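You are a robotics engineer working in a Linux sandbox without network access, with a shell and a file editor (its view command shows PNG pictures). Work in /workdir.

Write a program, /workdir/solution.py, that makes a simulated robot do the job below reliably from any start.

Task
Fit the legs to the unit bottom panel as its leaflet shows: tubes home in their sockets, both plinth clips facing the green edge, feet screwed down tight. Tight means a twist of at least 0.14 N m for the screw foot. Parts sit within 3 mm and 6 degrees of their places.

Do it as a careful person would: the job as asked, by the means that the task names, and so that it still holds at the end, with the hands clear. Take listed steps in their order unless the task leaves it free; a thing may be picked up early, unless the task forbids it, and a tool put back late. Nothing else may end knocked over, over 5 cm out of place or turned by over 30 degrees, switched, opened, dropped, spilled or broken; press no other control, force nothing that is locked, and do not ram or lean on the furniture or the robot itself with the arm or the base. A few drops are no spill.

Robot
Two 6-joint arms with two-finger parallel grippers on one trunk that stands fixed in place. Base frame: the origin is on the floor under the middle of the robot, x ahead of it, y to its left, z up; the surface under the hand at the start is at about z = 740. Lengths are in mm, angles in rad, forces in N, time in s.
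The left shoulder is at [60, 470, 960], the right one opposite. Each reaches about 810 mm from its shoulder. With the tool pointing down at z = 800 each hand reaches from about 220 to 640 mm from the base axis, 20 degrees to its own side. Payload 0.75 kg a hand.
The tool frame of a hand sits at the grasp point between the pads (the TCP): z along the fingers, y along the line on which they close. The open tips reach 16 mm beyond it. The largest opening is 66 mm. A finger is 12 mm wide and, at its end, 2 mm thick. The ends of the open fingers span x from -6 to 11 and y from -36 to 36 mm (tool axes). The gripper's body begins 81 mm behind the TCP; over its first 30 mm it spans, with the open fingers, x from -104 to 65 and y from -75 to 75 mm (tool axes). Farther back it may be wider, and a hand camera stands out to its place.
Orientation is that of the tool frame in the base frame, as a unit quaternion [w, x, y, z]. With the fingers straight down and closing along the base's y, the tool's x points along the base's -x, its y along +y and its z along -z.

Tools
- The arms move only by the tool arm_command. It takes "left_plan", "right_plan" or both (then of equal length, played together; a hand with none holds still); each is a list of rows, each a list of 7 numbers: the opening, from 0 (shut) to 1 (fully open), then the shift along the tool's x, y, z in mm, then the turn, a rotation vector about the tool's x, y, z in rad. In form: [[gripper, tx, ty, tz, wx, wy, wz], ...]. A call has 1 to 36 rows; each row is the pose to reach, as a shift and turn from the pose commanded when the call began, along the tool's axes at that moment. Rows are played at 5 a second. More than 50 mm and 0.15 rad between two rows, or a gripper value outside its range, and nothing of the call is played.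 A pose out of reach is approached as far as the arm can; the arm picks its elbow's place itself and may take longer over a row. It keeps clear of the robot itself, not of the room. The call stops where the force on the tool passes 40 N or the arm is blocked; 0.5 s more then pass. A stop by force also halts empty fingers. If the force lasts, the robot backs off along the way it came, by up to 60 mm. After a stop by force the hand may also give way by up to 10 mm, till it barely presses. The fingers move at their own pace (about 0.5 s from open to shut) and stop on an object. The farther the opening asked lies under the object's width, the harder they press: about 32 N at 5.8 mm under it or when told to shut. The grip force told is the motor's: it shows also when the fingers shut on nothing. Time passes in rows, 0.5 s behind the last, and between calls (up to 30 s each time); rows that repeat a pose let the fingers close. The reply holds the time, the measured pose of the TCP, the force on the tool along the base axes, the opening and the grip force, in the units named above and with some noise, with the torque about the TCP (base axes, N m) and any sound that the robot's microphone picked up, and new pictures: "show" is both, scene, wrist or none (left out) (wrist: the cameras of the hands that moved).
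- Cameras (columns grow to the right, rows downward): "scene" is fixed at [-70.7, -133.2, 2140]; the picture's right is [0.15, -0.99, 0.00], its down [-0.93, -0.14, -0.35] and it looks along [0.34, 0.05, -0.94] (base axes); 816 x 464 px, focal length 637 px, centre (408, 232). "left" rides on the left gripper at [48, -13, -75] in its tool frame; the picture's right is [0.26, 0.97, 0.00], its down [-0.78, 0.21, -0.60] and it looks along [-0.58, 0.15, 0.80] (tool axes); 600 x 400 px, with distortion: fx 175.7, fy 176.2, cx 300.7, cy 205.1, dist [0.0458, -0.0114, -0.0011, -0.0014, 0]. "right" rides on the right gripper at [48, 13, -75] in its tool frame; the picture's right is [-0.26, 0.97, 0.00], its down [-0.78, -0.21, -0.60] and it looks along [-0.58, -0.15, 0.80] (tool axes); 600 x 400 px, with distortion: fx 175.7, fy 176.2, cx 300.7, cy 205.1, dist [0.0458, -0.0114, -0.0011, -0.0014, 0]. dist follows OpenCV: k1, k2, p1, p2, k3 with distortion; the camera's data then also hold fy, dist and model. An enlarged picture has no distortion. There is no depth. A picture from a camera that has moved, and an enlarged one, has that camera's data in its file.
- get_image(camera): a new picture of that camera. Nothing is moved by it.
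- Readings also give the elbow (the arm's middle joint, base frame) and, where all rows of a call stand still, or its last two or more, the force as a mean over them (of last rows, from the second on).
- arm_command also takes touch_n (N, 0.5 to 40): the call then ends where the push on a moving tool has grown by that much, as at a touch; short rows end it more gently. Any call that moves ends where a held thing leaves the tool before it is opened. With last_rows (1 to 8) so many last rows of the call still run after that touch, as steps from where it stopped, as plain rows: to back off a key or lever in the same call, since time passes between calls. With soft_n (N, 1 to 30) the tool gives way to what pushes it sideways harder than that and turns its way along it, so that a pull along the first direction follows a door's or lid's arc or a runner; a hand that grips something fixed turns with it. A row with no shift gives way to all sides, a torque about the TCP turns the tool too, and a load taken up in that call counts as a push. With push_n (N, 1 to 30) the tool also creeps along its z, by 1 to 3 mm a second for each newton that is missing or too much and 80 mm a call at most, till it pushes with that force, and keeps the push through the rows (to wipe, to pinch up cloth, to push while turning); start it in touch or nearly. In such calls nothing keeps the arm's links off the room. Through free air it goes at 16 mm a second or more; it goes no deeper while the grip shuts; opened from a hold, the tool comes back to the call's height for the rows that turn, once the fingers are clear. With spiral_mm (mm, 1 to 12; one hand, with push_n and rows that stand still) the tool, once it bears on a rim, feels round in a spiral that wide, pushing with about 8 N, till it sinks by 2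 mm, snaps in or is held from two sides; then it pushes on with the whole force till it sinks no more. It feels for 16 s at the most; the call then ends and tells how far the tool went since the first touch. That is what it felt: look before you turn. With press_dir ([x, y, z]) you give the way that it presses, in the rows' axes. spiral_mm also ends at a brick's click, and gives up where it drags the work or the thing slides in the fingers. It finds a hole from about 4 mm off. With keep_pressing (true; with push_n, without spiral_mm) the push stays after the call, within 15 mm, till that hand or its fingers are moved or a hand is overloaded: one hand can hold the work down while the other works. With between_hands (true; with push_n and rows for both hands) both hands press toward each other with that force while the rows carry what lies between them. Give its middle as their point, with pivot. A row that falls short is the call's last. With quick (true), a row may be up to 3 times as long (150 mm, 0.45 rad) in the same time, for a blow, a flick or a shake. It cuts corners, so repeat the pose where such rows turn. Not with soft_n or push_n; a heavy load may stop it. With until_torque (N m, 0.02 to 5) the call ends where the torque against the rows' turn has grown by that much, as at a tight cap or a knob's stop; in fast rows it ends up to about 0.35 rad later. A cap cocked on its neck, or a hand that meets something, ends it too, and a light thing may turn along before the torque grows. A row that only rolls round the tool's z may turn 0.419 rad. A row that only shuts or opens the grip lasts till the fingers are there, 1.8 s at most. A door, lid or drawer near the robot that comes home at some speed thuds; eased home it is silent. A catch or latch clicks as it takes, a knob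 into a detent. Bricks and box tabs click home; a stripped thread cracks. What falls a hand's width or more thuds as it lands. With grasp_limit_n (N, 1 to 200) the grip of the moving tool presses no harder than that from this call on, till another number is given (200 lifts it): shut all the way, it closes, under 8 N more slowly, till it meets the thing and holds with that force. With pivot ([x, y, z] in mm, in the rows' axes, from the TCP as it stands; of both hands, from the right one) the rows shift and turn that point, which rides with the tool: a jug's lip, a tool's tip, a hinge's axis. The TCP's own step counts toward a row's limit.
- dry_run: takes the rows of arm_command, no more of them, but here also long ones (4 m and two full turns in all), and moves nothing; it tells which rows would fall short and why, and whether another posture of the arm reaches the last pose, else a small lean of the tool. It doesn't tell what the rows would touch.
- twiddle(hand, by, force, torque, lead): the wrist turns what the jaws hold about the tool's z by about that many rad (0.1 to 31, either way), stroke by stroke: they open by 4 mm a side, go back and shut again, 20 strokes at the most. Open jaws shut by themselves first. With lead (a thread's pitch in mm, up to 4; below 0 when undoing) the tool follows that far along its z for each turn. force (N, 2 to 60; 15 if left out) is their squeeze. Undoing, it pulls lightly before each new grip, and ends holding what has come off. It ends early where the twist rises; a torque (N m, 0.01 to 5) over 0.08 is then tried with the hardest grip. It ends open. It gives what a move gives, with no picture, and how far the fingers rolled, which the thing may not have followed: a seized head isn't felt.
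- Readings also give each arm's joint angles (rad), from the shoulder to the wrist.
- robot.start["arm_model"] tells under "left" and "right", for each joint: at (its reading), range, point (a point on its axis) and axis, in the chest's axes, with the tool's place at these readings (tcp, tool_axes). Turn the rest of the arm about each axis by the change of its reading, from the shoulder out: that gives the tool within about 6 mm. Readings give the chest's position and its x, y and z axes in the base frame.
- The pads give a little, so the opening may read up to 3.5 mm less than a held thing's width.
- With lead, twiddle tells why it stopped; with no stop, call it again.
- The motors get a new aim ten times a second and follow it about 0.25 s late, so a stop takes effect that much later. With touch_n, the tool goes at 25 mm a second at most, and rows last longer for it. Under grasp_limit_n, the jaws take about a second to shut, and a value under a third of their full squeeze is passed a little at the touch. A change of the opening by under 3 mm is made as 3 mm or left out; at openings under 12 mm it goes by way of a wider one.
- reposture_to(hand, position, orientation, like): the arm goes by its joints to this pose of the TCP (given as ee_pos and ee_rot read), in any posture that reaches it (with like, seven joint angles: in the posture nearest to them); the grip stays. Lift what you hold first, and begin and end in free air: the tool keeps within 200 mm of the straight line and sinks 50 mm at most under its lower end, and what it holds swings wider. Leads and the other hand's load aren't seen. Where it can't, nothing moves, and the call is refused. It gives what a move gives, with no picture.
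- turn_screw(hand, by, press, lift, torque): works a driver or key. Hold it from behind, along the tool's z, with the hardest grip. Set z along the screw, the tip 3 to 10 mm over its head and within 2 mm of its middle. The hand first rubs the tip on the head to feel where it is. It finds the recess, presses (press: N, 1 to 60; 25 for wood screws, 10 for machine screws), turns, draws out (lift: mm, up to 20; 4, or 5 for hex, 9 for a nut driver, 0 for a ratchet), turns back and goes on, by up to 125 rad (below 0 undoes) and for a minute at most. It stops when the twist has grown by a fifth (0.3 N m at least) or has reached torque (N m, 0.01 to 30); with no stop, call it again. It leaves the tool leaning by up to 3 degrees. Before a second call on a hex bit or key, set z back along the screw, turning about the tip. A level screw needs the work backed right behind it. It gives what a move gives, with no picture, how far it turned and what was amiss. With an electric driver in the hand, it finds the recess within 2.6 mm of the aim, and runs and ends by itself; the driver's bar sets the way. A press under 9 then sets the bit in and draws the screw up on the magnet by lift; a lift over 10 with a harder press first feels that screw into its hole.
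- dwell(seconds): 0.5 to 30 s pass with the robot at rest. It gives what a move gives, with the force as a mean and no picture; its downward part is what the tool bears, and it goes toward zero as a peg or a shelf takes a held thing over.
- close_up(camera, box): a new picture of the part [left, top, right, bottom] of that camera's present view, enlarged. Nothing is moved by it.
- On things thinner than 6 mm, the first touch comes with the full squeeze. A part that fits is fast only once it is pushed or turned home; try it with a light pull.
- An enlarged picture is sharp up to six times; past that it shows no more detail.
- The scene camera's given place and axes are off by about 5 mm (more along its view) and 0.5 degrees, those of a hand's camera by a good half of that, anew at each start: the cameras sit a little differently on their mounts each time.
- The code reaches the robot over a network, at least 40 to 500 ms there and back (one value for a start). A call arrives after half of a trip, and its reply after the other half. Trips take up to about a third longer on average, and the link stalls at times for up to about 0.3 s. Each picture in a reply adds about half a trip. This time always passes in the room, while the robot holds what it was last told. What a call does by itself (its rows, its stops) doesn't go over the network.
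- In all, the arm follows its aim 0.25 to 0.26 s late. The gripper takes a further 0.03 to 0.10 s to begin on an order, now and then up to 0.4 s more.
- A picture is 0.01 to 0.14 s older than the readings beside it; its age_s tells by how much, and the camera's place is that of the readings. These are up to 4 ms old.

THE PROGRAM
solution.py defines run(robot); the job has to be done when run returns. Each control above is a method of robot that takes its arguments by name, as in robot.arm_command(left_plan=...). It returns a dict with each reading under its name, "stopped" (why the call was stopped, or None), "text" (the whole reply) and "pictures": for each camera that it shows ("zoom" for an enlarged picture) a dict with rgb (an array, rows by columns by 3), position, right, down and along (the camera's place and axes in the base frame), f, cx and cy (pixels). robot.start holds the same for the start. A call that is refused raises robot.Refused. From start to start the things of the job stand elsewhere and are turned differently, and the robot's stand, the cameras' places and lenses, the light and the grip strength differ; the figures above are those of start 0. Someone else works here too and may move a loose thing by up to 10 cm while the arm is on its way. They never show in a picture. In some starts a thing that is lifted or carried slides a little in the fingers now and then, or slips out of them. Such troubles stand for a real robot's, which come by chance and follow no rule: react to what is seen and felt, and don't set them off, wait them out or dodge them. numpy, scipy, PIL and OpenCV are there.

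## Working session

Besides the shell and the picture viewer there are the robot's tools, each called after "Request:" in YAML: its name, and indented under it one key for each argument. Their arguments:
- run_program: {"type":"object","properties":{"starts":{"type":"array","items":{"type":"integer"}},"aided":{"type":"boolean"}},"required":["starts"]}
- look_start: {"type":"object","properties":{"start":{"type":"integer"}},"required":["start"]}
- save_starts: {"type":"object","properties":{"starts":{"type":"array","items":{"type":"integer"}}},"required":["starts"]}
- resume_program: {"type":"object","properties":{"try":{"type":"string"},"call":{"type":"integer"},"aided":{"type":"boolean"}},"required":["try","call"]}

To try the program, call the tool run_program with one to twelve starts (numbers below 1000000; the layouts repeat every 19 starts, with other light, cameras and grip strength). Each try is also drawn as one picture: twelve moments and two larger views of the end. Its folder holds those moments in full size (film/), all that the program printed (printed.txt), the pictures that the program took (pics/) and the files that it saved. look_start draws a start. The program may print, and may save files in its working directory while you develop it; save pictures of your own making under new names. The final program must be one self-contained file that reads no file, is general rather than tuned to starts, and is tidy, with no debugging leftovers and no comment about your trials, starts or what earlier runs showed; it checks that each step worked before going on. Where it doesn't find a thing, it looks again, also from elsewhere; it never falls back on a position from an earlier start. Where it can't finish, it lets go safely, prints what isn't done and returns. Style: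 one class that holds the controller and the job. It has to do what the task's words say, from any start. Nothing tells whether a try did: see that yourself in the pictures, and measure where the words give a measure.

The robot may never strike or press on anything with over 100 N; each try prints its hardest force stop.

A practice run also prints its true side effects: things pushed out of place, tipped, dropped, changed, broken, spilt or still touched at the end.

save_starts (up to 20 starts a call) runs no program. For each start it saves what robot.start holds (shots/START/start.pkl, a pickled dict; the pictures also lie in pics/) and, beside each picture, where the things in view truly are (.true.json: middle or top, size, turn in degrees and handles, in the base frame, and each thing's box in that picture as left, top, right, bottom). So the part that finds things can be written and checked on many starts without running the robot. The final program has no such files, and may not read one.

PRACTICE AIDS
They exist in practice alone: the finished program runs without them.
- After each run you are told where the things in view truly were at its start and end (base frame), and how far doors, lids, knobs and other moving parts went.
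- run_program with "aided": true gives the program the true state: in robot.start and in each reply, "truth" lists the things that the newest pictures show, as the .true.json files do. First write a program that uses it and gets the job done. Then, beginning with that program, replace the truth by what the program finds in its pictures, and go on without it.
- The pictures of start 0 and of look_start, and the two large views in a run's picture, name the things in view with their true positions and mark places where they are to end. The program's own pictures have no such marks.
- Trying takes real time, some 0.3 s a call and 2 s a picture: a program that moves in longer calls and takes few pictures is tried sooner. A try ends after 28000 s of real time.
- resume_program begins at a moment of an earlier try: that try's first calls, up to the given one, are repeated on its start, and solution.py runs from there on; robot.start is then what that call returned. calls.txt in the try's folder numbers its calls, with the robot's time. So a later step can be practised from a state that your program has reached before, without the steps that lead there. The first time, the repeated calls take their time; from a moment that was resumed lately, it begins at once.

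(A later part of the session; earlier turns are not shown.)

```bash
cd /workdir && cat src/80_job.py src/65_find.py
```

```text
    # ------------------------------------------------------------ after a mishap

    def set_aside(self, arm):
        """Puts the held part down at the free place that is easiest to reach as it is held."""
        kind, hold = arm.held.part.kind, arm.held.hold
        places = np.array(self.spare_places(kind, kind.rests[:2]))
        poses = places[:, None] @ kind.spins @ inverse(self.in_hand(arm))
        costs = pose_costs(arm, poses, hold.width + LEAST_PLAY, self.obstacles(), 20, 2.5).min(1)
        off_the_panel, lying = places[:, 2, 3] < PANEL_Z - 1, places[:, 2, 2] < 0.9
        self.put_down(arm, places[(costs + 6 * off_the_panel + 12 * lying).argmin()])

    def lay_down(self, arm):
        """Lowers what is held, unseen, till it touches a free place, and lets it go."""
        kind, hold, now = arm.held.part.kind, arm.held.hold, self.tool(arm)
        places = self.spare_places(kind, kind.rests[1:2]) or [self.panel]
        place = min(places, key=lambda T: gap(T[:3, 3], now[:3, 3]) + 10 * abs(T[2, 3] - PANEL_Z - 15))
        corners = moved(now @ self.in_hand(arm), kind.corners)
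        floor = moved(place, kind.corners)[:, 2].min()
        T = shift(*(moved(place, kind.middle) - corners.mean(0))[:2], floor - corners[:, 2].min()) @ now
        self.travel(arm, self.raised(arm, T, 40), 0.5)
        self.line(arm, T, 25, free=False, touch_n=10)
        self.lost.append(T[:3, 3])
        self.let_go(arm, hold)

    def draw_back(self, arm):
        """Lifts a hand clear of all parts. An empty one first opens, in case it is shut on something fixed."""
        if arm.held and not self.gripping(arm, arm.held.hold):
            self.lost.append(self.tool(arm)[:3, 3])
            arm.held = None
        if not arm.held and arm.grip < 0.99:
            self.set_opening(arm, min(FULL_OPENING, arm.opening + 12))
        lowest = moved(self.tool(arm), np.vstack([patch.points for patch in self.skin_of(arm)]))[:, 2].min()
        if lowest < PANEL_Z + 145:
            self.rise(arm, PANEL_Z + 150 - lowest, 60)

    def check_panel(self, arm):
        """Makes sure where the panel is, and finds it anew if it has been moved."""
        self.doubt_panel(4.0, 0.03)
        views = self.look_about(arm, OUTLOOKS[-1:])
        if not views[0].sighted:
            views = self.find_panel(views + [self.picture()], [(arm, OUTLOOKS[::3])])
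        self.review(views[-1])

    def recover(self):
        """Gets both hands empty and clear, and the panel's place sure again."""
        for arm in self.arms:
            self.draw_back(arm)
        arm = min(self.arms, key=lambda arm: gap(self.tool(arm)[:3, 3], self.panel[:3, 3]) - 1000 * bool(arm.held))
        self.check_panel(arm)
        if arm.held:
            arm.held.part.failures += 0.5
            self.set_aside(arm) if arm.held.part.failures.min() < 1.4 else self.lay_down(arm)

    def persist(self, action):
        """Does a step, and after a mishap puts things in order and does it again."""
        reason = None
        for _ in range(ATTEMPTS):
            try:
                if reason and self.board is not None:
                    self.recover()
                return action()
            except (Trouble, self.robot.Refused) as trouble:
                reason = str(trouble)
        raise Trouble(reason)

    def give_up(self):
        """Puts down what is held and takes the hands away, as far as that can be done."""
        for arm in self.arms:
            for action in (self.draw_back, self.lay_down, self.draw_back):
                with suppress(Trouble, self.robot.Refused):
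                    if arm.held or action == self.draw_back:
                        action(arm)
        with suppress(Trouble, self.robot.Refused):
            self.make_way_for(None)

    # ------------------------------------------------------------ the job

    def fitted(self, kind, socket):
        part = self.part_on(socket, kind)
        return part is not None and part.done

    def steps_left(self):
        """The leaflet's steps that are not done. Within each, sockets far from where its parts lie go first."""
        def remoteness(socket, arm):
            return 0.0 if self.panel is None else gap(moved(self.panel, [*SOCKETS[socket], 0]), arm.shoulder)
        return [(kind, socket) for kind, arm in ((TUBES, self.arms[0]), (CLIPS, self.arms[0]), (FEET, self.arms[1]))
                for socket in sorted(range(kind.count), key=lambda socket: -remoteness(socket, arm))
                if not self.fitted(kind, socket) or (kind is FEET and not self.part_on(socket, kind).tight)]

    def look_on(self, kind, socket):
        """Looks whether a missing part sits on a socket, as one does that slips out of the fingers there."""
        costs = self.socket_costs(kind, socket)
        arm, grasp = np.unravel_index(costs.argmin(), costs.shape)
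        arm, seat = self.arms[arm], self.seat_of(kind, socket) @ shift(z=-5 * (kind is FEET))
        self.make_way_for(arm)
        T = self.grasp_of(arm, Record(kind=kind, T=seat, socket=None), kind.holds[grasp])
        views = self.look_from(arm, T, self.surround(kind, seat))
        if views[0].amiss:
            raise Trouble("the panel is not where it was")
        part = self.add_part(kind, inverse(self.panel) @ seat, socket)
        if self.refit(part, views, 1.5, 5.0).presence > PRESENT + 0.06:
            part.done = self.seated(part)
        else:
            self.parts.pop()

    def bring(self, kind, socket):
        """Gets a part of a kind onto a socket. A grasp that has failed is less likely to be chosen again."""
        for _ in range(6):
            if self.missing(kind) and self.part_on(socket, kind) is None:
                self.look_on(kind, socket)
            if self.fitted(kind, socket):
                return
            self.search()
            move = self.plan_move(kind, socket)
            if move is None or move.part.grasps > 2:
                for part in [move.part] if move else self.loose(kind):
                    self.forget(part, move is not None)
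                raise Trouble(f"no {kind.name} can be taken")
            move.part.grasps += 1
            move.part.failures[move.index] += 4
            self.pick(move)
            if move.socket is None:
                self.put_down(move.arm, move.T)
            else:
                self.put_on(move.arm, socket)
        raise Trouble(f"no {kind.name} gets to its socket")

    def next_step(self):
        for kind, socket in self.steps_left()[:1]:
            self.bring(kind, socket)
            if kind is FEET:
                self.tighten(socket)

    def do_job(self):
        try:
            self.persist(self.survey)
            for _ in range(2 * len(self.steps_left())):
                self.persist(self.next_step)
            self.persist(lambda: self.make_way_for(None))
        except Trouble as trouble:
            print("Stopping:", trouble)
            self.give_up()
        for kind, socket in self.steps_left():
            print(f"Not done: the {kind.name} at socket {socket + 1}")


def run(robot):
    LegFitter(robot).do_job()

    # ------------------------------------------------------------ finding the parts

    def part_shapes(self, without=None):
        """The shapes and poses of the parts, held ones too, apart from one."""
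        return ([(part.kind.outline, self.where(part)) for part in self.parts if part is not without]
                + [(arm.held.part.kind.outline, self.tool(arm) @ self.in_hand(arm)) for arm in self.arms
                   if arm.held and arm.held.part is not without])

    def scenery(self, without=None):
        return [(BOARD, self.board), (PANEL, self.panel), (SURROUNDINGS[:1], np.eye(4))] + self.part_shapes(without)

    def floor_heights(self, spots, with_racks):
        """The height of what a part would stand on at each spot. An upright one goes into a rack's holes."""
        heights = np.full(len(spots), TABLE_Z)
        for block in bulk(BOARD[:3 if with_racks else 1], self.board) + bulk(PANEL[:1], self.panel):
            over = distances(block, np.c_[spots[:, :2], np.full(len(spots), block.T[2, 3])]) < 12
            heights[over] = np.maximum(heights[over], block.T[2, 3] + block.half[2])
        return heights

    def likely_spots(self, views, images, kind, area):
        """Spots in an area (a frame and its half sizes), best first, where something unknown stands out."""
        spots = area[0] @ grid_about(np.eye(4), (*area[1], 0), (8, 8, 1))
        spots[:, 2, 3] = self.floor_heights(spots[:, :3, 3], False)
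        total, weight = 0.0, 0.5
        for view, image in zip(views, images):
            values, seen = values_at(view, image.spots, image.free, spots, np.outer(kind.probes, UP))
            seen = seen * nearness(view, spots[:, None, :3, 3])
            total, weight = total + np.sqrt(values) * seen, weight + seen
        score, chosen = (total / weight).max(1), []
        for k in np.argsort(-score)[:np.count_nonzero(score > 0.15)]:
            if all(gap(spots[k, :3, 3], at) > 36 for at in chosen):
                chosen.append(spots[k, :3, 3])
        return chosen

    def taken(self, points):
        """Which of these points lie in or at a known part."""
        return np.min([distances(block, points) for block in self.part_blocks() + bulk(PANEL[1:], self.panel)], 0) < 12

    def identify(self, views, images, kind, at, rest):
        """The best match near a spot of a part that rests in a given way."""
        def merit(k):
            probes = values_at(views[k], images[k].free, images[k].free, shift(*at)[None], kind.corners)[1]
            return probes.mean() * nearness(views[k], at)
        chosen = [k for k in sorted(range(len(views)), key=merit)[::-1][:4] if merit(k) > 0.15]
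        if not chosen:
            return Record(score=0.0)
        views, images = [views[k] for k in chosen], [images[k] for k in chosen]
        spots = grid_about(shift(*at), (32, 32, 0), (4, 4, 1))[:, :3, 3]
        spots[:, 2] = self.floor_heights(spots, rest.T[2, 2] < 0.99)
        scores, poses = sweep(views, images, kind.outline, spots, [upright([0, 0, 0], a) @ rest.T for a in rest.yaws])
        scores[self.taken(poses[:, :3, :3] @ kind.middle + poses[:, :3, 3])] = 0
        T = poses[scores.argmax()]
        found = fit(views, kind.outline, T, level_doubt(kind, T, 4.0, 0.15), self.scenery(), (4, 2))
        refuted = sum(gap(T[:3, 3], P[:3, 3]) < 30 and abs(T[2, 2] - P[2, 2]) < 0.2 for P in self.phantoms)
        return Record(score=(scores.max() + found.share) / 2 - rest.rarity - 0.1 * refuted, kind=kind, T=found.T)

    def accept(self, matches, least):
        """Takes the best matches for the parts that are missing. Gives the fair ones that are left."""
        def wanted(match):
            return self.missing(match.kind) and not self.taken(moved(match.T, match.kind.middle))
        matches = sorted((match for match in matches if match.score > FAIR_MATCH), key=lambda match: -match.score)
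        for match in matches:
            if match.score > least and wanted(match):
                self.add_part(match.kind, match.T)
        return list(filter(wanted, matches))

    def find_parts(self, views, area):
        """Finds missing parts in an area, upright ones first. Gives the matches that are left in doubt."""
        doubtful = []
        for kind in filter(self.missing, KINDS):
            known = [(PANEL[1:], self.panel), (LEAFLET, self.leaflet)] + self.part_shapes()
            images, matches = [search_images(self.placed(view), known, kind.cue) for view in views], []
            spots = self.likely_spots(views, images, kind, area)[:8 + 3 * self.missing(kind)]
            for rest in kind.rests:
                if self.missing(kind):
                    matches += [self.identify(views, images, kind, at, rest)
                                for at in spots if not self.taken(at + 15 * UP)]
                    matches = self.accept(matches, CERTAIN_MATCH)
            doubtful += self.accept(matches, SURE_MATCH)
        return self.accept(doubtful, SURE_MATCH)

    def add_part(self, kind, T, socket=None):
        self.parts.append(Record(kind=kind, T=T, socket=socket, done=False, tight=False, inspected=False,
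                                 moves=0, grasps=0, fittings=0, failures=np.zeros((2, len(kind.holds)))))
        return self.parts[-1]

    def missing(self, kind):
        return kind.count - sum(part.kind is kind for part in self.parts + [a.held.part for a in self.arms if a.held])

    def refit(self, part, views, mm=4.0, height=1.5):
        """Measures a known part anew, and gives the fit."""
        kind, T = part.kind, self.where(part)
        found = locate(views, kind.outline, T, level_doubt(kind, T, mm, 0.1, height), self.scenery(part))
        if found.presence > PRESENT:
            part.T = found.T if part.socket is None else inverse(self.panel) @ found.T
        return found

    def in_plain_sight(self, view, part):
        points, eye = moved(self.where(part), part.kind.corners), view.T[:3, 3]
        distance = np.linalg.norm(points - eye, axis=1)
        others = self.part_shapes(part) + [(PANEL[1:], self.panel)] + view.screens
        clear = cast(others, eye, unit(points - eye))[0] > distance
        return distance.mean() < 340 and (clear & in_picture(view, project(view, points), 10)).mean() > 0.8

    def review(self, view, but=None):
        """Measures the loose parts that are in plain sight, and forgets those that are not there."""
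        loose = [part for part in self.parts if part.socket is None and part is not but]
        gone = [part for part in loose
                if self.in_plain_sight(view, part) and self.refit(part, [view]).presence < ABSENT]
        for part in gone:
            self.forget(part)

    def forget(self, part, refuted=False):
        """Gives a part up for lost. Where it was refuted, the same match counts for less from then on."""
        self.lost.append(moved(self.where(part), part.kind.middle))
        self.phantoms += [self.where(part)] * refuted
        self.parts = [other for other in self.parts if other is not part]

    def look(self, arm, poses):
        """Views from some tool poses, or from as near to them as the arm reaches."""
        self.make_way_for(arm)
        views = []
        for T in poses:
            self.travel(arm, self.raised(arm, T, 0))
            views.append(self.picture(arm))
            self.sight_panel(views[-1:])
        return views

    def look_about(self, arm, outlooks):
        middle, side = self.panel[:3, 3], arm.side
        return self.look(arm, [pose(attitude(side * heading * DEG, lean * DEG), middle + [x, side * y, z])
                               for x, y, z, heading, lean in outlooks])

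    def look_at(self, spot):
        """Views of a spot from two sides, as far as a hand gets there."""
        poses = np.array([hold((*spot[:2], PANEL_Z), heading, lean, 170, 0).T @ shift(-25)
                          for heading in range(0, 360, 30) for lean in (0, 25, 45)])
        costs = np.array([pose_costs(arm, poses, FULL_OPENING, self.obstacles(), 0, -2.5) for arm in self.arms])
        if not np.isfinite(costs.min()):
            return []
        k, first = np.unravel_index(costs.argmin(), costs.shape)
        eyes = (poses @ self.arms[k].mount)[:, :3, 3]
        second = (costs[k] - np.linalg.norm(eyes - eyes[first], axis=1).clip(0, 130) / 20).argmin()
        return self.look(self.arms[k], poses[[first, second]])

    def find_panel(self, views, looks):
        """Guesses the panel's place from some views, and measures it from the outlooks of arms.
        Gives the new views. Of its two ends, the one nearer to the former green edge is taken for that."""
        for _ in range(3):
            guess = max((guess_panel(self.placed(view)) for view in views), key=lambda guess: guess[1])[0]
            if self.panel is not None and guess[:3, 0] @ self.panel[:3, 0] < 0:
                guess = guess @ upright([0, 0, 0], np.pi)
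            self.panel = guess
            self.doubt_panel(20.0, 0.1)
            views = [view for arm, outlooks in looks for view in self.look_about(arm, outlooks)]
            if sum(view.sighted for view in views) > len(views) / 2:
                return [self.placed(view) for view in views]
        raise Trouble("the panel was not found")

    def survey(self):
        """Finds the panel, the board, the leaflet and the parts, and with that learns both arms' errors."""
        views = [self.picture(arm) for arm in (*self.arms, None)]
        for arm in self.arms:
            self.take_posture(arm, self.home(arm))
        views = self.find_panel(views + [self.picture()], [(arm, OUTLOOKS) for arm in self.arms[::-1]])
        if sum(green_edge_lead(view, self.panel) for view in views) < 0:
            signs = np.ones(len(self.state))
            signs[self.PANEL] = -1, -1, 1
            self.panel, self.doubt = self.panel @ upright([0, 0, 0], np.pi), self.doubt * np.outer(signs, signs)
        board = find_board(views, self.panel[:3, 3])
        self.board, self.leaflet = board, find_leaflet(views, board)
        self.lost = [match.T[:3, 3] for match in self.find_parts(views, (self.board @ shift(70), (240, 480)))[:2]]

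    def search(self):
        """Looks for the missing parts: where they were lost, then all about. A doubtful match gets a closer look."""
        spots, self.lost = self.lost[::-1], []
        arms = sorted(self.arms, key=lambda arm: gap(arm.shoulder, spots[0]) if spots else 0)
        rounds = [(arm, outlooks) for outlooks in (OUTLOOKS, MORE_OUTLOOKS) for arm in arms]
        views, looked, doubtful = [], [], []
        while any(self.missing(kind) for kind in KINDS):
            spot = next((at for at in spots + self.lost + [match.T[:3, 3] for match in doubtful]
                         if all(gap(at, other) > 50 for other in looked)), None)
            if spot is not None and len(looked) < 7 - len(rounds):
                looked.append(spot)
                new = self.look_at(spot)
            elif rounds:
                new = self.look_about(*rounds.pop(0))
            else:
                self.accept(doubtful, FAIR_MATCH)
                break
            for view in new:
                self.review(view)
            views += new
            if new:
                doubtful = self.find_parts(views, (shift(470), (290, 620)))
        self.lost = []
```

```bash
cd /workdir && cat src/45_plan.py src/55_travel.py src/60_route.py
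```

```text
# ---------------------------------------------------------------- room for the hand, and ways to hold a part

def bulk(shape, T=np.eye(4)):
    """The solids of a shape at a pose, as boxes and cylinders to keep clear of."""
    blocks = []
    for s in shape:
        low, high = np.r_[s.outline.min(0), s.z0], np.r_[s.outline.max(0), s.z1]
        blocks.append(Record(T=T @ shift(*(low + high) / 2), half=(high - low) / 2, radius=s.radius or 0.0))
    return blocks


def distances(block, points):
    """How far points are from a block; below 0 inside it."""
    d = np.abs((points - block.T[:3, 3]) @ block.T[:3, :3]) - block.half
    return outside(outside(d[..., 0] + block.radius, d[..., 1] + block.radius) - block.radius, d[..., 2])


def outside(a, b):
    return np.hypot(np.maximum(a, 0), np.maximum(b, 0)) + np.minimum(np.maximum(a, b), 0)


def spaced(a, b, spacing):
    return np.linspace(a, b, int(np.ceil(np.max(np.abs(np.subtract(b, a))) / spacing)) + 1)


def loft(sections, spacing):
    """Points on the skin of a body that is given by its sections (z, x0, x1, y0, y1)."""
    levels = [sections[0]] + [s for a, b in zip(sections, sections[1:]) for s in spaced(a, b, spacing)[1:]]
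    return np.array([[x, y, z] for k, (z, x0, x1, y0, y1) in enumerate(levels)
                     for x in spaced(x0, x1, spacing) for y in spaced(y0, y1, spacing)
                     if k == 0 or x in (x0, x1) or y in (y0, y1)])


def patch_of(points, needs, side=0):
    """Points that need so much room; those of a finger move to their side with the opening."""
    middle = (points.min(0) + points.max(0)) / 2
    return Record(points=points, needs=needs, side=side, middle=middle,
                  size=(np.linalg.norm(points - middle, axis=1) + needs).max())


def hand_skin(spacing, growth):
    """The fingers, rail, camera, bracket and wrist. The room needed grows with the distance from the tips."""
    finger = loft([(16, -6, 6, 0, 3), (0, -10, 10, 0, 8), (-34, -19, 19, 0, 20), (-54, -30, 30, 0, 27)], spacing / 2)
    body = [(-81, -111, -30, 30, 75), (-62, -100, 35, 65, 36), (-95, -140, -104, -50, 35), (-135, -230, -40, 40, 40)]
    return ([patch_of(finger * [1, side, 1], 1.5 + growth * (16 - finger[:, 2]), side) for side in (-1, 1)]
            + [patch_of(loft([(z, x0, x1, -y, y) for z in (z0, z1)], spacing), 9.0) for z0, z1, x0, x1, y in body])


HAND = hand_skin(24.0, 0.07)


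def room_left(skin, poses, blocks, opening=66.0):
    """For each pose and block, by how much the skin keeps clearer of it than it needs to (30 mm at most)."""
    room = np.full((len(poses), len(blocks)), 30.0)
    for patch in skin:
        origins = poses[:, :3, 3] + poses[:, :3, 1] * np.reshape(opening, (-1, 1)) * patch.side / 2
        middles = poses[:, :3, :3] @ patch.middle + origins
        for k, block in enumerate(blocks):
            near = np.flatnonzero(distances(block, middles) < patch.size + room[:, k])
            if len(near):
                points = patch.points @ poses[near, :3, :3].transpose(0, 2, 1) + origins[near, None]
                room[near, k] = np.minimum(room[near, k], (distances(block, points) - patch.needs).min(1))
    return room


def strain(arm, poses, leeway):
    """A cost for how awkward each tool pose is for the arm; infinite where it is out of the question."""
    q, reach = angles_for(arm, poses)
    spare = np.minimum(q - arm.offsets - arm.limits[:, 0], arm.limits[:, 1] - q + arm.offsets).min(-1) / DEG
    lean, bend = np.arccos(np.clip(-poses[..., 2, 2], -1, 1)) / DEG, q[..., 4] / DEG
    excess = np.max([15 - reach, 2 * (6 - spare), 16 - bend, np.abs(q[..., 3]) / DEG - 125, lean - 62], 0)
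    cost = (4 * np.exp(-np.maximum(reach - 15, 0) / 20) + 4 * np.exp((16 - bend) / 10)
            + 3 * np.exp(-np.maximum(spare, 0) / 10) + 3 * (lean / 45) ** 2 + 0.15 * (q[..., 3] ** 2 + q[..., 5] ** 2))
    return np.where(excess < leeway, cost, np.inf)


def pose_costs(arm, poses, opening, blocks, rise, leeway=0.0):
    """The costs of tool poses with level jaws that are come to from so far straight above. The limits that
    hold for planning may be overstepped by a leeway, in mm and degrees."""
    every, opening = poses.reshape(-1, 4, 4), np.broadcast_to(opening, poses.shape[:-2]).ravel()
    cost = np.full(len(every), np.inf)
    down = np.flatnonzero((every[:, 2, 2] < -0.37) & (np.abs(every[:, 2, 1]) < 0.3))
    cost[down] = np.maximum(strain(arm, every[down], leeway), strain(arm, shift(z=rise) @ every[down], leeway))
    left = np.flatnonzero(np.isfinite(cost))
    if len(left):
        room = room_left(HAND, every[left], blocks, opening[left])
        crowding = (4 * np.exp(-room / 5) + 8 * np.maximum(-room, 0)).sum(1)
        cost[left] += np.where(room.min(1) > -2.5 - leeway, crowding, np.inf)
    return cost.reshape(poses.shape[:-2])


def hold(at, heading, lean, depth, width, risk=0.0):
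    """A grasp (the tool's pose in the part's frame) with the pads' middle so far short of a point."""
    return Record(T=shift(*at) @ pose(attitude(heading * DEG, lean * DEG)) @ shift(z=-depth), lean=lean * DEG,
                  width=width, risk=risk)


def resting(corners, tilt, azimuth, period, rarity):
    """A way to lie, tipped toward an azimuth: the pose on z = 0 with the middle over the origin, the turns about
    the upright that look different, and how much better than usual such a match has to be."""
    R = rot([0, tilt * DEG, 0]) @ rot(-UP * azimuth * DEG)
    middle = R @ (corners.min(0) + corners.max(0)) / 2
    return Record(T=pose(R, [-middle[0], -middle[1], -(corners @ R[2]).min()]), rarity=rarity,
                  yaws=np.arange(0, period, 15) * DEG)


def make_kind(hull, spins, rests, holds, **facts):
    """A kind of part. It looks alike at so many spins about its axis and may lie in the given rests, of which
    the first ones are preferred for putting it down. Holds that would touch it elsewhere are left out."""
    grasps, skin = np.array([h.T for h in holds]), hand_skin(6.0, 0.0)
    room = [room_left(skin, grasps, bulk(hull), [h.width + play for h in holds]).min(1) for play in (5, LEAST_PLAY)]
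    holds = [h for h, free in zip(holds, np.min(room, 0) > 0) if free]
    corners = np.array([[*xy, z] for s in hull for xy in s.outline[::len(s.outline) // 8 or 1]
                        for z in spaced(s.z0, s.z1, 30)])
    return Record(hull=hull, corners=corners, middle=(corners.min(0) + corners.max(0)) / 2, holds=holds,
                  grasps=np.array([h.T for h in holds]), openings=np.array([h.width + LEAST_PLAY for h in holds]),
                  spins=np.array([upright([0, 0, 0], k * 2 * np.pi / spins) for k in range(spins)]),
                  rests=[resting(corners, *rest) for rest in rests], **facts)


FULL_OPENING = 66.0
LEAST_PLAY = 10.0  # by how much the jaws open wider than a part, in tight places
LEANS = [0, *(k * a for a in (10, 20, 30, 40, 50, 60, 75, 90, 105, 120, 130, 140) for k in (1, -1))]

# A part is fitted by a stroke down to a seat over the panel's face. It is searched for by a cue (see
# search_images) at the heights of its probes.
TUBES = make_kind(
    name="tube", count=4, outline=ROUND_TUBE, hull=[cylinder(TUBE_RADIUS, 0, TUBE_LENGTH, BLACK, BLACK)], spins=24,
    seat=SOCKET_FLOOR, stroke=22.0, cue=(-1.0, 0.0, 45), probes=(20, 60),
    rests=[(0, 0, 1, 0.0), (90, 0, 180, 0.06)],
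    holds=[hold((0, 0, z), 0, lean, 6, 34.0) for lean in LEANS for z in ((74, 48) if abs(lean) < 70 else (48, 28, 12))])
CLIPS = make_kind(
    name="clip", count=2, outline=CLIP, hull=CLIP[:2] + [cylinder(RING_RADIUS, 0, RING_HEIGHT, WHITE, WHITE)], spins=1,
    seat=COLLAR_TOP, stroke=74.0, cue=(1.0, 1.5, 11), probes=(16, 36),
    rests=[(0, 0, 360, 0.0), (90, 180, 360, 0.03), (166, 0, 360, 0.05), (90, 83, 360, 0.05), (90, -83, 360, 0.05),
           (90, 0, 360, 0.07)],
    holds=[hold((0, 0, 13), side + heading, lean, 8, 43.0) for side in (0, 180) for heading in (0, -12, 12, -24, 24)
           for lean in LEANS[:13]]
    + [hold((0, 0, 7), side, lean, 8, 43.0) for side in (0, 180) for lean in LEANS[13:] + [165, -165]]
    + [hold((PLATE_MIDDLE, 0, 16), side * 180, (1 - 2 * side) * lean, 8, 51.2, 14.0) for side in (0, 1)
       for lean in (45, 90, 135)]
    + [hold((PLATE_MIDDLE, -20 * side * np.clip(1.5 * np.sin(lean * DEG), -1, 1),
             16 + 12 * np.clip(1.5 * np.cos(lean * DEG), -1, 1)), side * 90, lean, 10, 3.6,
            1.0 if abs(lean) < 15 else 14.0)
       for side in (1, -1) for lean in LEANS])
FEET = make_kind(
    name="foot", count=4, outline=FOOT, hull=[cylinder(10, 0, STEM_LENGTH, BLACK, BLACK), FOOT[1]], spins=24,
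    seat=THREAD_START, stroke=14.0, cue=(0.0, 4.0, 55), probes=(20, 42),
    rests=[(0, 0, 1, 0.0), (84, 0, 360, 0.07), (180, 0, 1, 0.05), (61, 0, 360, 0.05)],
    holds=[hold((0, 0, z), 0, lean, 8, 52.0) for lean in LEANS for z in ((39, 42) if abs(lean) < 70 else (37,))]
    + [hold((0, 0, 11), 0, k * lean, 6, 20.0) for lean in (120, 127, 134, 141, 150) for k in (1, -1)])
KINDS = (TUBES, FEET, CLIPS)

# Places of a hand for looking about: x, y (toward its own side) and z from the panel's middle, heading and lean.
OUTLOOKS = [(-70, 230, 200, 0, 0), (70, 300, 220, 0, 5), (0, 300, 240, -90, 0), (20, 100, 185, -45, 15)]
MORE_OUTLOOKS = [(-110, 60, 220, -90, 0), (-90, 400, 240, 0, 0), (60, 440, 240, -90, 0), (110, 170, 200, -20, 15)]
LOOK_DISTANCE = 85.0  # behind a grasp
SAFE_HEIGHT = 865.0  # over any loose part
CERTAIN_MATCH, SURE_MATCH, FAIR_MATCH = 0.68, 0.54, 0.42  # scores of a search
PRESENT, ABSENT = 0.54, 0.38  # shares of a part's edges that a picture bears out
SLIDE = np.array([2.5, 2.0, 2.5, 0.025, 0.07, 0.03])  # how a part may have moved in the fingers, in the tool frame
MOVE_COST = 14.0  # of putting a part down and taking it anew
TURNING_GRIP, SLOW_TURN = 47.0, 70 * DEG
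RISING_TWIST, TIGHT_TWIST = 0.25, 0.4  # N m
ATTEMPTS = 10  # at each step



    def set_opening(self, arm, opening):
        if abs(opening / FULL_OPENING - arm.grip) > 0.01:
            self.play(arm, [arm.sent], opening / FULL_OPENING)

    def raised(self, arm, T, height, inward=0.0):
        """A pose so much higher and nearer to the shoulder, and nearer still where the arm needs that."""
        toward = unit((arm.shoulder - moved(T, [0, 0, -arm.hand])) * [1, 1, 0])
        poses = np.array([shift(*(UP * height + toward * d)) @ T for d in inward + np.arange(0, 240, 3)])
        q, reach = angles_for(arm, poses)
        return poses[((reach > 12) & (q[:, 4] < arm.limits[4, 1] - 0.08)).argmax()]

    def skin_of(self, arm):
        """The hand's skin with what it holds."""
        return HAND + ([patch_of(moved(self.in_hand(arm), arm.held.part.kind.corners), 5.0)] if arm.held else [])

    def way_over(self, arm, T, ceiling, inward):
        """Motor angles along the legs of a way: up till all is over a ceiling, across, and down to T."""
        points = np.vstack([patch.points for patch in self.skin_of(arm)])

        def lack(pose_):
            return max(0.0, ceiling - moved(pose_, points)[:, 2].min())
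        up, down = ([q] + [self.motor_angles(arm, self.raised(arm, end, h)) for h in spaced(0, lack(end), 30)[1:]]
                    for q, end in ((arm.q, self.tool(arm)), (self.motor_angles(arm, T), T)))
        A, B, across = self.tool(arm, up[-1]), self.tool(arm, down[-1]), [up[-1]]
        for share in np.arange(1, 6) / 6:
            q = up[-1] + (down[-1] - up[-1]) * share
            on = self.tool(arm, q)
            if ceiling < SAFE_HEIGHT:
                on[:3, 3] = between(A, B, share)[:3, 3]
            q[:3] = self.motor_angles(arm, self.raised(arm, on, lack(on), inward * np.sin(np.pi * share)))[:3]
            across.append(q)
        return [np.array(leg) for leg in (up, across + [down[-1]], down[::-1]) if len(leg) > 1]

    def paced(self, arm, leg, pace):
        """The rows for a leg of a way, gentle at both ends; at a pace of 1 the arm goes as fast as it may."""
        poses = [chain(arm, q)[0] for q in leg]
        steps = np.array([apart(A, B) for A, B in zip(poses, poses[1:])]) / (44, 0.135)
        along = np.cumsum([0, *(steps.max(1) / pace + 1e-6)])
        k = np.arange(int(along[-1] + 2.6))
        shares = np.cumsum(np.minimum(1, 0.4 * np.minimum(k + 1, len(k) - k)))
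        return np.transpose([np.interp(shares / shares[-1] * along[-1], along, joint) for joint in leg.T])

    def travel(self, arm, T, pace=1.0):
        """Takes the hand to a pose by the lowest way that is clear. A long way leads over all that may stand about."""
        skin, blocks, now = self.skin_of(arm), self.obstacles(), self.tool(arm)
        ways = [(SAFE_HEIGHT + height, inward, 8)
                for height, inward in ((0, 0), (25, 0), (55, 0), (55, 70), (95, 70), (120, 160))]
        if gap(now[:3, 3], T[:3, 3]) < 130 and apart(now, T)[1] < 0.6:
            ways = [(ceiling, 0, 0) for ceiling in (0, 790, 815, 840)] + ways
        options = []
        for ceiling, inward, margin in ways:
            legs = self.way_over(arm, T, ceiling, inward)
            angles = [arm.q] + [q for leg in legs for q in self.paced(arm, leg, 0.4)]
            room = room_left(skin, np.array([self.tool(arm, q) for q in angles]), blocks, arm.opening)
            options.append(((np.minimum(room[[0, -1]].min(0), margin) - room.min(0)).max(), legs))
            if options[-1][0] < 1:
                break
        lack, legs = min(options, key=lambda option: option[0])
        if lack > 14:
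            raise Trouble("no clear way")
        if not self.follow(arm, [q for leg in legs for q in self.paced(arm, leg, pace)] + [legs[-1][-1]]):
            raise Trouble("stopped on the way: " + self.reply["stopped"])
        distance, angle = apart(self.tool(arm), T)
        astray = distance > 50 or angle > 0.3
        self.learn_trailing(arm, 1.0 if astray else 0.4)
        if astray:
            raise Trouble("the hand does not get to its place")

    def rise(self, arm, height, speed=100.0):
        if not self.line(arm, self.raised(arm, self.tool(arm), height), speed):
            raise Trouble("stopped on the way up: " + self.reply["stopped"])

    def home(self, arm):
        return pose(attitude(0, 0), [280, 500 * arm.side, 1020])

    def make_way_for(self, arm):
        """Parks the other arm, or both."""
        for other in self.arms:
            if other is not arm and apart(self.tool(other), self.home(other))[0] > 80:
                self.travel(other, self.home(other))

    # ------------------------------------------------------------ planning

    def where(self, part):
        """A part's pose. That of a part on a socket is kept relative to the panel."""
        return part.T if part.socket is None else self.panel @ part.T

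    def loose(self, kind):
        return [part for part in self.parts if part.kind is kind and not part.done]

    def part_blocks(self, without=None):
        return [block for part in self.parts if part is not without for block in bulk(part.kind.hull, self.where(part))]

    def obstacles(self, without=None):
        blocks = bulk(SURROUNDINGS) + ([] if self.panel is None else bulk(PANEL, self.panel))
        if self.board is not None:
            blocks += bulk(BOARD, self.board) + bulk(LEAFLET, self.leaflet)
        return blocks + self.part_blocks(without)

    def hold_costs(self, kind, places, blocks, rise=30.0):
        """Costs by place, arm, grasp and spin about the part's axis."""
        poses = np.array(places)[:, None, None] @ kind.spins @ kind.grasps[:, None]
        costs = np.stack([pose_costs(arm, poses, kind.openings[:, None], blocks, rise) for arm in self.arms], 1)
        return costs + [[h.risk] for h in kind.holds]

    def socket_costs(self, kind, socket):
        """Costs by arm and grasp of fitting a part. A hexagon may need any of 60 degrees of spin."""
        seat = self.panel @ shift(*SOCKETS[socket], kind.seat)
        costs = self.hold_costs(kind, [seat], self.obstacles(), kind.stroke + 20)[0]
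        if kind is TUBES:
            costs = np.max([np.roll(costs, k, 2) for k in range(5)], 0)
            costs += [[np.exp(3 - h.lean / (7 * DEG)) if h.lean > 0 and h.T[2, 3] > 60 else np.inf] for h in kind.holds]
        return costs.min(2)

    def spare_places(self, kind, rests):
        """Free places on the panel and the board where a part can be put down in between."""
        spots = [self.panel @ shift(x, y) for x in (-90, -45, 0, 45, 90) for y in (-35, 0, 35)]
        spots += [self.board @ shift(x, k * y) for x in (-110, -40, 30, 100) for y in (210, 290, 370) for k in (-1, 1)]
        blocks, places = self.obstacles(), []
        for spot in spots:
            higher = [b for b in blocks if b.T[2, 3] + b.half[2] > spot[2, 3] + 3]
            for rest in (rest.T for rest in rests):
                turns = 1 if len(kind.spins) > 1 and abs(rest[2, 2]) > 0.99 else 18
                turned = np.array([spot @ upright([0, 0, 0], k * 20 * DEG) @ rest for k in range(turns)])
                places += list(turned[room_left([patch_of(kind.corners, 12.0)], turned, higher).min(1) > 0])
        return places

    def urgencies(self, loose, at_hand):
        """A part on its way goes first; then a fallen one, while the panel has room, or one that hems it in."""
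        places = [self.where(part) for part in loose]
        urgency = np.array([2 if part.moves else int(T[2, 2] < 0.9) for part, T in zip(loose, places)]) * at_hand
        for k in np.flatnonzero(~at_hand):
            urgency[[gap(places[k][:3, 3], T[:3, 3]) < 130 for T in places] & at_hand & (urgency == 0)] = 1
        return urgency

    def plan_move(self, kind, socket):
        """The first move on the cheapest way of any loose part to a socket. Where no hand can do it in one
        go, the part is put down and taken anew."""
        loose = self.loose(kind)
        if not loose:
            return None
        taking = np.array([self.hold_costs(kind, [self.where(part)], self.obstacles(part))[0].min(2) + part.failures
                           for part in loose])
        options, places = self.socket_costs(kind, socket)[None], [None]
        urgency = self.urgencies(loose, taking.min((1, 2)) < MOVE_COST)
        for rests in ([], kind.rests[:1], kind.rests[1:2], kind.rests[2:]):
            spare = self.spare_places(kind, rests)
            if spare:
                options = np.vstack([options, self.hold_costs(kind, spare, self.obstacles()).min(3)])
                places += spare
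            onward = np.r_[0, np.full(len(places) - 1, np.inf)]
            for _ in range(3):
                best = (options + onward[:, None, None]).min(0)
                onward[1:] = (options[1:] + best).min((1, 2)) + MOVE_COST
            total = taking[:, None] + options + onward[:, None, None]
            if total[urgency == urgency.max()].min() < (1.2 if not rests else 4) * MOVE_COST:
                break
        if not np.isfinite(total.min()):
            return None
        which = (total.min((1, 2, 3)) - 10 * MOVE_COST * urgency).argmin()
        stop, arm, grasp = np.unravel_index(total[which].argmin(), total.shape[1:])
        return Record(part=loose[which], arm=self.arms[arm], hold=kind.holds[grasp], index=(arm, grasp),
                      cost=total[which].min(), socket=None if stop else socket, T=places[stop])

    def part_on(self, socket, kind):
        return next((part for part in self.parts if part.socket == socket and part.kind is kind), None)
```

```bash
cd /workdir && cat src/0*.py src/20_shapes.py; cat work/ed.py work/build.sh work/final.sh work/sum.sh; ls src
```

```text
# ---------------------------------------------------------------- shapes of the parts

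def polygon(radius, corners, middle=(0, 0)):
    a = np.arange(corners) * 2 * np.pi / corners
    return np.c_[np.cos(a), np.sin(a)] * radius + middle


def rectangle(x0, x1, y0, y1):
    return np.array([[x0, y0], [x1, y0], [x1, y1], [x0, y1]], float)


def sides(outline):
    """Outward normals and offsets of a convex outline that runs anticlockwise."""
    d = np.roll(outline, -1, 0) - outline
    n = unit(np.c_[d[:, 1], -d[:, 0]])
    return n, (n * outline).sum(1)


def prism(outline, z0, z1, top, side, mark=None, radius=None, bevel=0.0):
    """A convex upright solid with the tones of faces that look up and sideways. mark is (outline, tone, depth)
    of a patch or a hole in its top. A round one may have a bevel round its top."""
    n, offset = sides(outline)
    middle = np.r_[outline.mean(0), (z0 + z1) / 2]
    planes = [np.c_[n, 0 * offset, offset], [[0, 0, -1, -z0], [0, 0, 1, z1]]]
    rings = [(outline, z0), (outline, z1 - bevel)] + ([(mark[0], z1 - mark[2])] if mark else [])
    if bevel:
        planes.insert(0, np.c_[n, 1 + 0 * offset, offset + z1 - bevel])
        rings.append((outline - bevel * unit(outline - middle[:2]), z1))
    planes = np.vstack(planes)
    facing = np.vstack([np.c_[n, 0 * offset]] * (len(planes) // len(n)) + [[-UP, UP]])
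    return Record(outline=outline, z0=z0, z1=z1, top=top, side=side, mark=mark, radius=radius, rings=rings,
                  normals=planes[:, :3], offsets=planes[:, 3], facing=facing, middle=middle,
                  bound=np.hypot(np.linalg.norm(outline - middle[:2], axis=1).max(), (z1 - z0) / 2))


def cylinder(radius, z0, z1, top, side, mark=None, middle=(0, 0), bevel=0.0):
    return prism(polygon(radius, 32, middle), z0, z1, top, side, mark, radius, bevel)


# A tone is what a face is expected to look like: (brightness, warmth of colour).
HOLE, BLACK, BLACK_TOP = (0.0, 0.0), (0.12, 0.0), (0.2, 0.0)
GREY, GREY_TOP = (0.27, 0.0), (0.52, 0.0)
WHITE, WHITE_TOP, GREEN = (0.66, 0.0), (1.0, 0.0), (0.4, 0.0)
WOOD, TABLE = (0.55, 0.35), (0.5, 0.15)

TABLE_Z, BOARD_Z, PANEL_Z = 740.0, 749.0, 767.0
SOCKETS = np.array([[-75.0, 105.0], [-75.0, -105.0], [75.0, 105.0], [75.0, -105.0]])  # green edge first
COLLAR_TOP, SOCKET_FLOOR = 30.0, 8.0  # over the panel's face
THREAD_START, THREAD_END, PITCH = 90.0, 78.0, 3.0  # where a foot's stem ends, over the panel's face
TUBE_LENGTH, TUBE_RADIUS, HEX_LENGTH = 96.0, 17.0, 22.0
FOOT_HEIGHT, FOOT_RADIUS, STEM_LENGTH = 44.0, 26.1, 30.0
CLIP_HEIGHT, RING_HEIGHT, RING_RADIUS, PLATE_MIDDLE = 32.0, 19.0, 21.5, -32.6


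def panel_shape(marked=True):
    """Origin in the middle of the top face, x away from the green edge."""
    solids = [prism(rectangle(-125, 125, -150, 150), -18, 0, WHITE_TOP, (0.55, 0.2),
                    (rectangle(-126, -117, -150, 150), GREEN, 0) if marked else None)]
    for x, y in SOCKETS:
        solids.append(prism(rectangle(x - 30, x + 30, y - 30, y + 30), 0, 8, BLACK_TOP, BLACK))
        solids.append(cylinder(23, 8, COLLAR_TOP, BLACK_TOP, BLACK, (polygon(17.5, 6, (x, y)), HOLE, 0), (x, y)))
    return solids


def tube_shape(with_hex=True):
    """Origin at the hexagonal end, with a corner of it along x."""
    end = (prism(polygon(17, 6), 1, HEX_LENGTH, BLACK, BLACK) if with_hex
           else cylinder(15.8, 1, HEX_LENGTH, BLACK, BLACK))
    bore = (polygon(10.75, 32), HOLE, 1.5)
    return [end, cylinder(TUBE_RADIUS, HEX_LENGTH, TUBE_LENGTH, BLACK_TOP, BLACK, bore, bevel=0.4)]


def foot_shape():
    """Origin at the end of the stem."""
    return [cylinder(10, 2, STEM_LENGTH, GREY_TOP, BLACK),
            cylinder(FOOT_RADIUS, STEM_LENGTH, FOOT_HEIGHT, GREY_TOP, GREY, bevel=1.1)]


def clip_shape():
    """Origin under the middle of the ring, x from the plate toward the ring's mouth."""
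    solids = [prism(rectangle(PLATE_MIDDLE - 1.8, PLATE_MIDDLE + 1.8, -25.6, 25.6), 0, CLIP_HEIGHT, WHITE_TOP, WHITE),
              prism(rectangle(PLATE_MIDDLE + 1.2, -19, -7.8, 7.8), 0, RING_HEIGHT, WHITE_TOP, WHITE)]
    inner = np.linspace(48, 312, 14)
    outer = np.r_[39, inner[1:-1], 321]
    for k in range(13):
        piece = [flat(inner[k] * DEG) * 17.5, flat(outer[k] * DEG) * RING_RADIUS,
                 flat(outer[k + 1] * DEG) * RING_RADIUS, flat(inner[k + 1] * DEG) * 17.5]
        solids.append(prism(np.array(piece)[:, :2], 0, RING_HEIGHT, WHITE_TOP, WHITE))
    return solids


def finger_shape(side):
    """A hull round one finger, with the origin in its pad."""
    corners = np.array([[k * x, side * y, z] for k in (-1, 1) for x, y, z in
                        [(7.5, -0.5, 17), (7.5, 3, 17), (19, -0.5, -36), (19, 20, -32), (30, -0.5, -54),
                         (30, 27, -54), (30, -0.5, -85), (30, 27, -85)]])
    planes = np.unique(ConvexHull(corners).equations.round(5), axis=0)
    return [Record(normals=planes[:, :3], offsets=-planes[:, 3], facing=planes[:, :3], top=BLACK, side=BLACK, mark=None,
                   middle=np.array([0, side * 12, -40.0]), bound=62)]


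FINGERS = {side: finger_shape(side) for side in (-1, 1)}
PANEL, PLAIN_PANEL, TUBE, ROUND_TUBE = panel_shape(), panel_shape(False), tube_shape(), tube_shape(False)
FOOT, CLIP = foot_shape(), clip_shape()
BOARD = [prism(rectangle(-150, 150, -420, 420), -9, 0, WOOD, WOOD),
         prism(rectangle(-48, 105, 192, 336), 0, 20, WOOD, WOOD),
         prism(rectangle(-87, 73, -345, -195), 0, 28, WOOD, WOOD)]
LEAFLET_LEAN = 28.7 * DEG
LEAFLET = [prism(rectangle(-1, 1, -208, 208), 0, 302, WHITE, WHITE)]
SURROUNDINGS = [prism(rectangle(-500, 1500, -1500, 1500), 0, TABLE_Z, TABLE, TABLE),
                prism(rectangle(-500, 180, -600, 600), 0, 810, BLACK, BLACK),
                *(cylinder(115, 0, 1020, BLACK, BLACK, middle=(60, y)) for y in (-470, 470))]


def cast(things, eye, rays):
    """Distance, tone and number of the first of the (shape, pose) things that each ray meets."""
    depth = np.full(len(rays), np.inf)
    tone = np.tile(WOOD, (len(rays), 1))
    owner = np.full(len(rays), -1)
    for number, (shape, T) in enumerate(things):
        origin, d = moved(inverse(T), eye), rays @ T[:3, :3]
        for s in shape:
            to = s.middle - origin
            along = d @ to
            near = np.flatnonzero((to @ to - along ** 2 < s.bound ** 2) & (along > -s.bound))
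            if not len(near):
                continue
            slope = d[near] @ s.normals.T
            t = (s.offsets - s.normals @ origin) / np.where(np.abs(slope) < 1e-9, 1e-9, slope)
            entering = np.where(slope <= -1e-9, t, -np.inf)
            first, face = entering.max(1), entering.argmax(1)
            hit = (first < np.where(slope > -1e-9, t, np.inf).min(1)) & (first > 0) & (first < depth[near])
            k, on_top = near[hit], face[hit] == len(s.normals) - 1
            depth[k], owner[k] = first[hit], number
            tone[k] = s.side + np.outer((s.facing @ T[2, :3]).clip(0, 1)[face[hit]], np.subtract(s.top, s.side))
            if s.mark is not None:
                n, offset = sides(s.mark[0])
                spot = (origin + d[k] * (depth[k] + s.mark[2] / np.maximum(-d[k, 2], 0.05))[:, None])[:, :2]
                tone[k[on_top & (spot @ n.T < offset).all(1)]] = s.mark[1]
    return depth, tone, owner


def edge_points(shape, eye, spacing):
    """Points and directions along all creases, marks and contours of a shape seen from eye."""
    lines = []
    for s in shape:
        for outline, z in s.rings:
            a = np.c_[outline, np.full(len(outline), z)]
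            lines.append(np.stack([a, np.roll(a, -1, 0)], 1))
        posts = s.outline
        if s.radius:
            to = eye[:2] - s.middle[:2]
            half = np.arccos(min(1.0, s.radius / max(np.linalg.norm(to), 1e-6)))
            posts = np.array([s.middle[:2] + s.radius * flat(bearing(to) + k * half)[:2] for k in (-1, 1)])
        lines.append(np.stack([np.c_[posts, np.full(len(posts), z)] for z in (s.z0, s.z1)], 1))
    lines = np.concatenate(lines)
    d = lines[:, 1] - lines[:, 0]
    count = np.maximum(1, np.round(np.linalg.norm(d, axis=1) / spacing)).astype(int)
    k = np.repeat(np.arange(len(lines)), count)
    share = (np.arange(len(k)) - np.repeat(np.cumsum(count) - count, count) + 0.5) / count[k]
    return lines[k, 0] + d[k] * share[:, None], unit(d[k])

def edit(p,pairs):
    p='/workdir/'+p; s=open(p).read()
    for a,b in pairs:
        assert s.count(a)==1,(p,a,s.count(a))
        s=s.replace(a,b)
    open(p,'w').write(s)
def swap(p,a,b,new):
    """replace from marker a up to marker b (None: the end)"""
    p='/workdir/'+p; s=open(p).read(); i=s.index(a); j=len(s) if b is None else s.index(b,i+1)
    open(p,'w').write(s[:i]+new+s[j:])
#!/bin/bash
cd /workdir; cat src/[0-8]*.py work/devtail.py "$@" > solution.py; python3 -m py_compile solution.py
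#!/bin/bash
cd /workdir; cat src/[0-8]*.py > solution.py; python3 -m py_compile solution.py
#!/bin/bash
# sum.sh 022: one line per start + troubles
cd /workdir/runs; for r in $(ls -d $1_* | sort -V); do f=$r/log.txt
echo "$r $(grep END $f | cut -d' ' -f3,7,9) miss:$(grep -c 'lower False' $f) search:$(grep -c SEARCH $f) thread:$(grep thread $f | awk '{printf "%s/%s ",$2,$4}') clip:$(grep 'seated clip' $f | awk '{printf "%s ",$NF}')"
grep "TROUBLE\|Error" $f | cut -c1-110 | sed 's/^ */   /' | head -7; done
10_geometry.py
20_shapes.py
30_vision.py
35_search.py
40_arm.py
45_plan.py
50_control.py
55_travel.py
60_route.py
65_find.py
70_handle.py
75_screw.py
80_job.pycat: 'src/0*.py': No such file or directory
```

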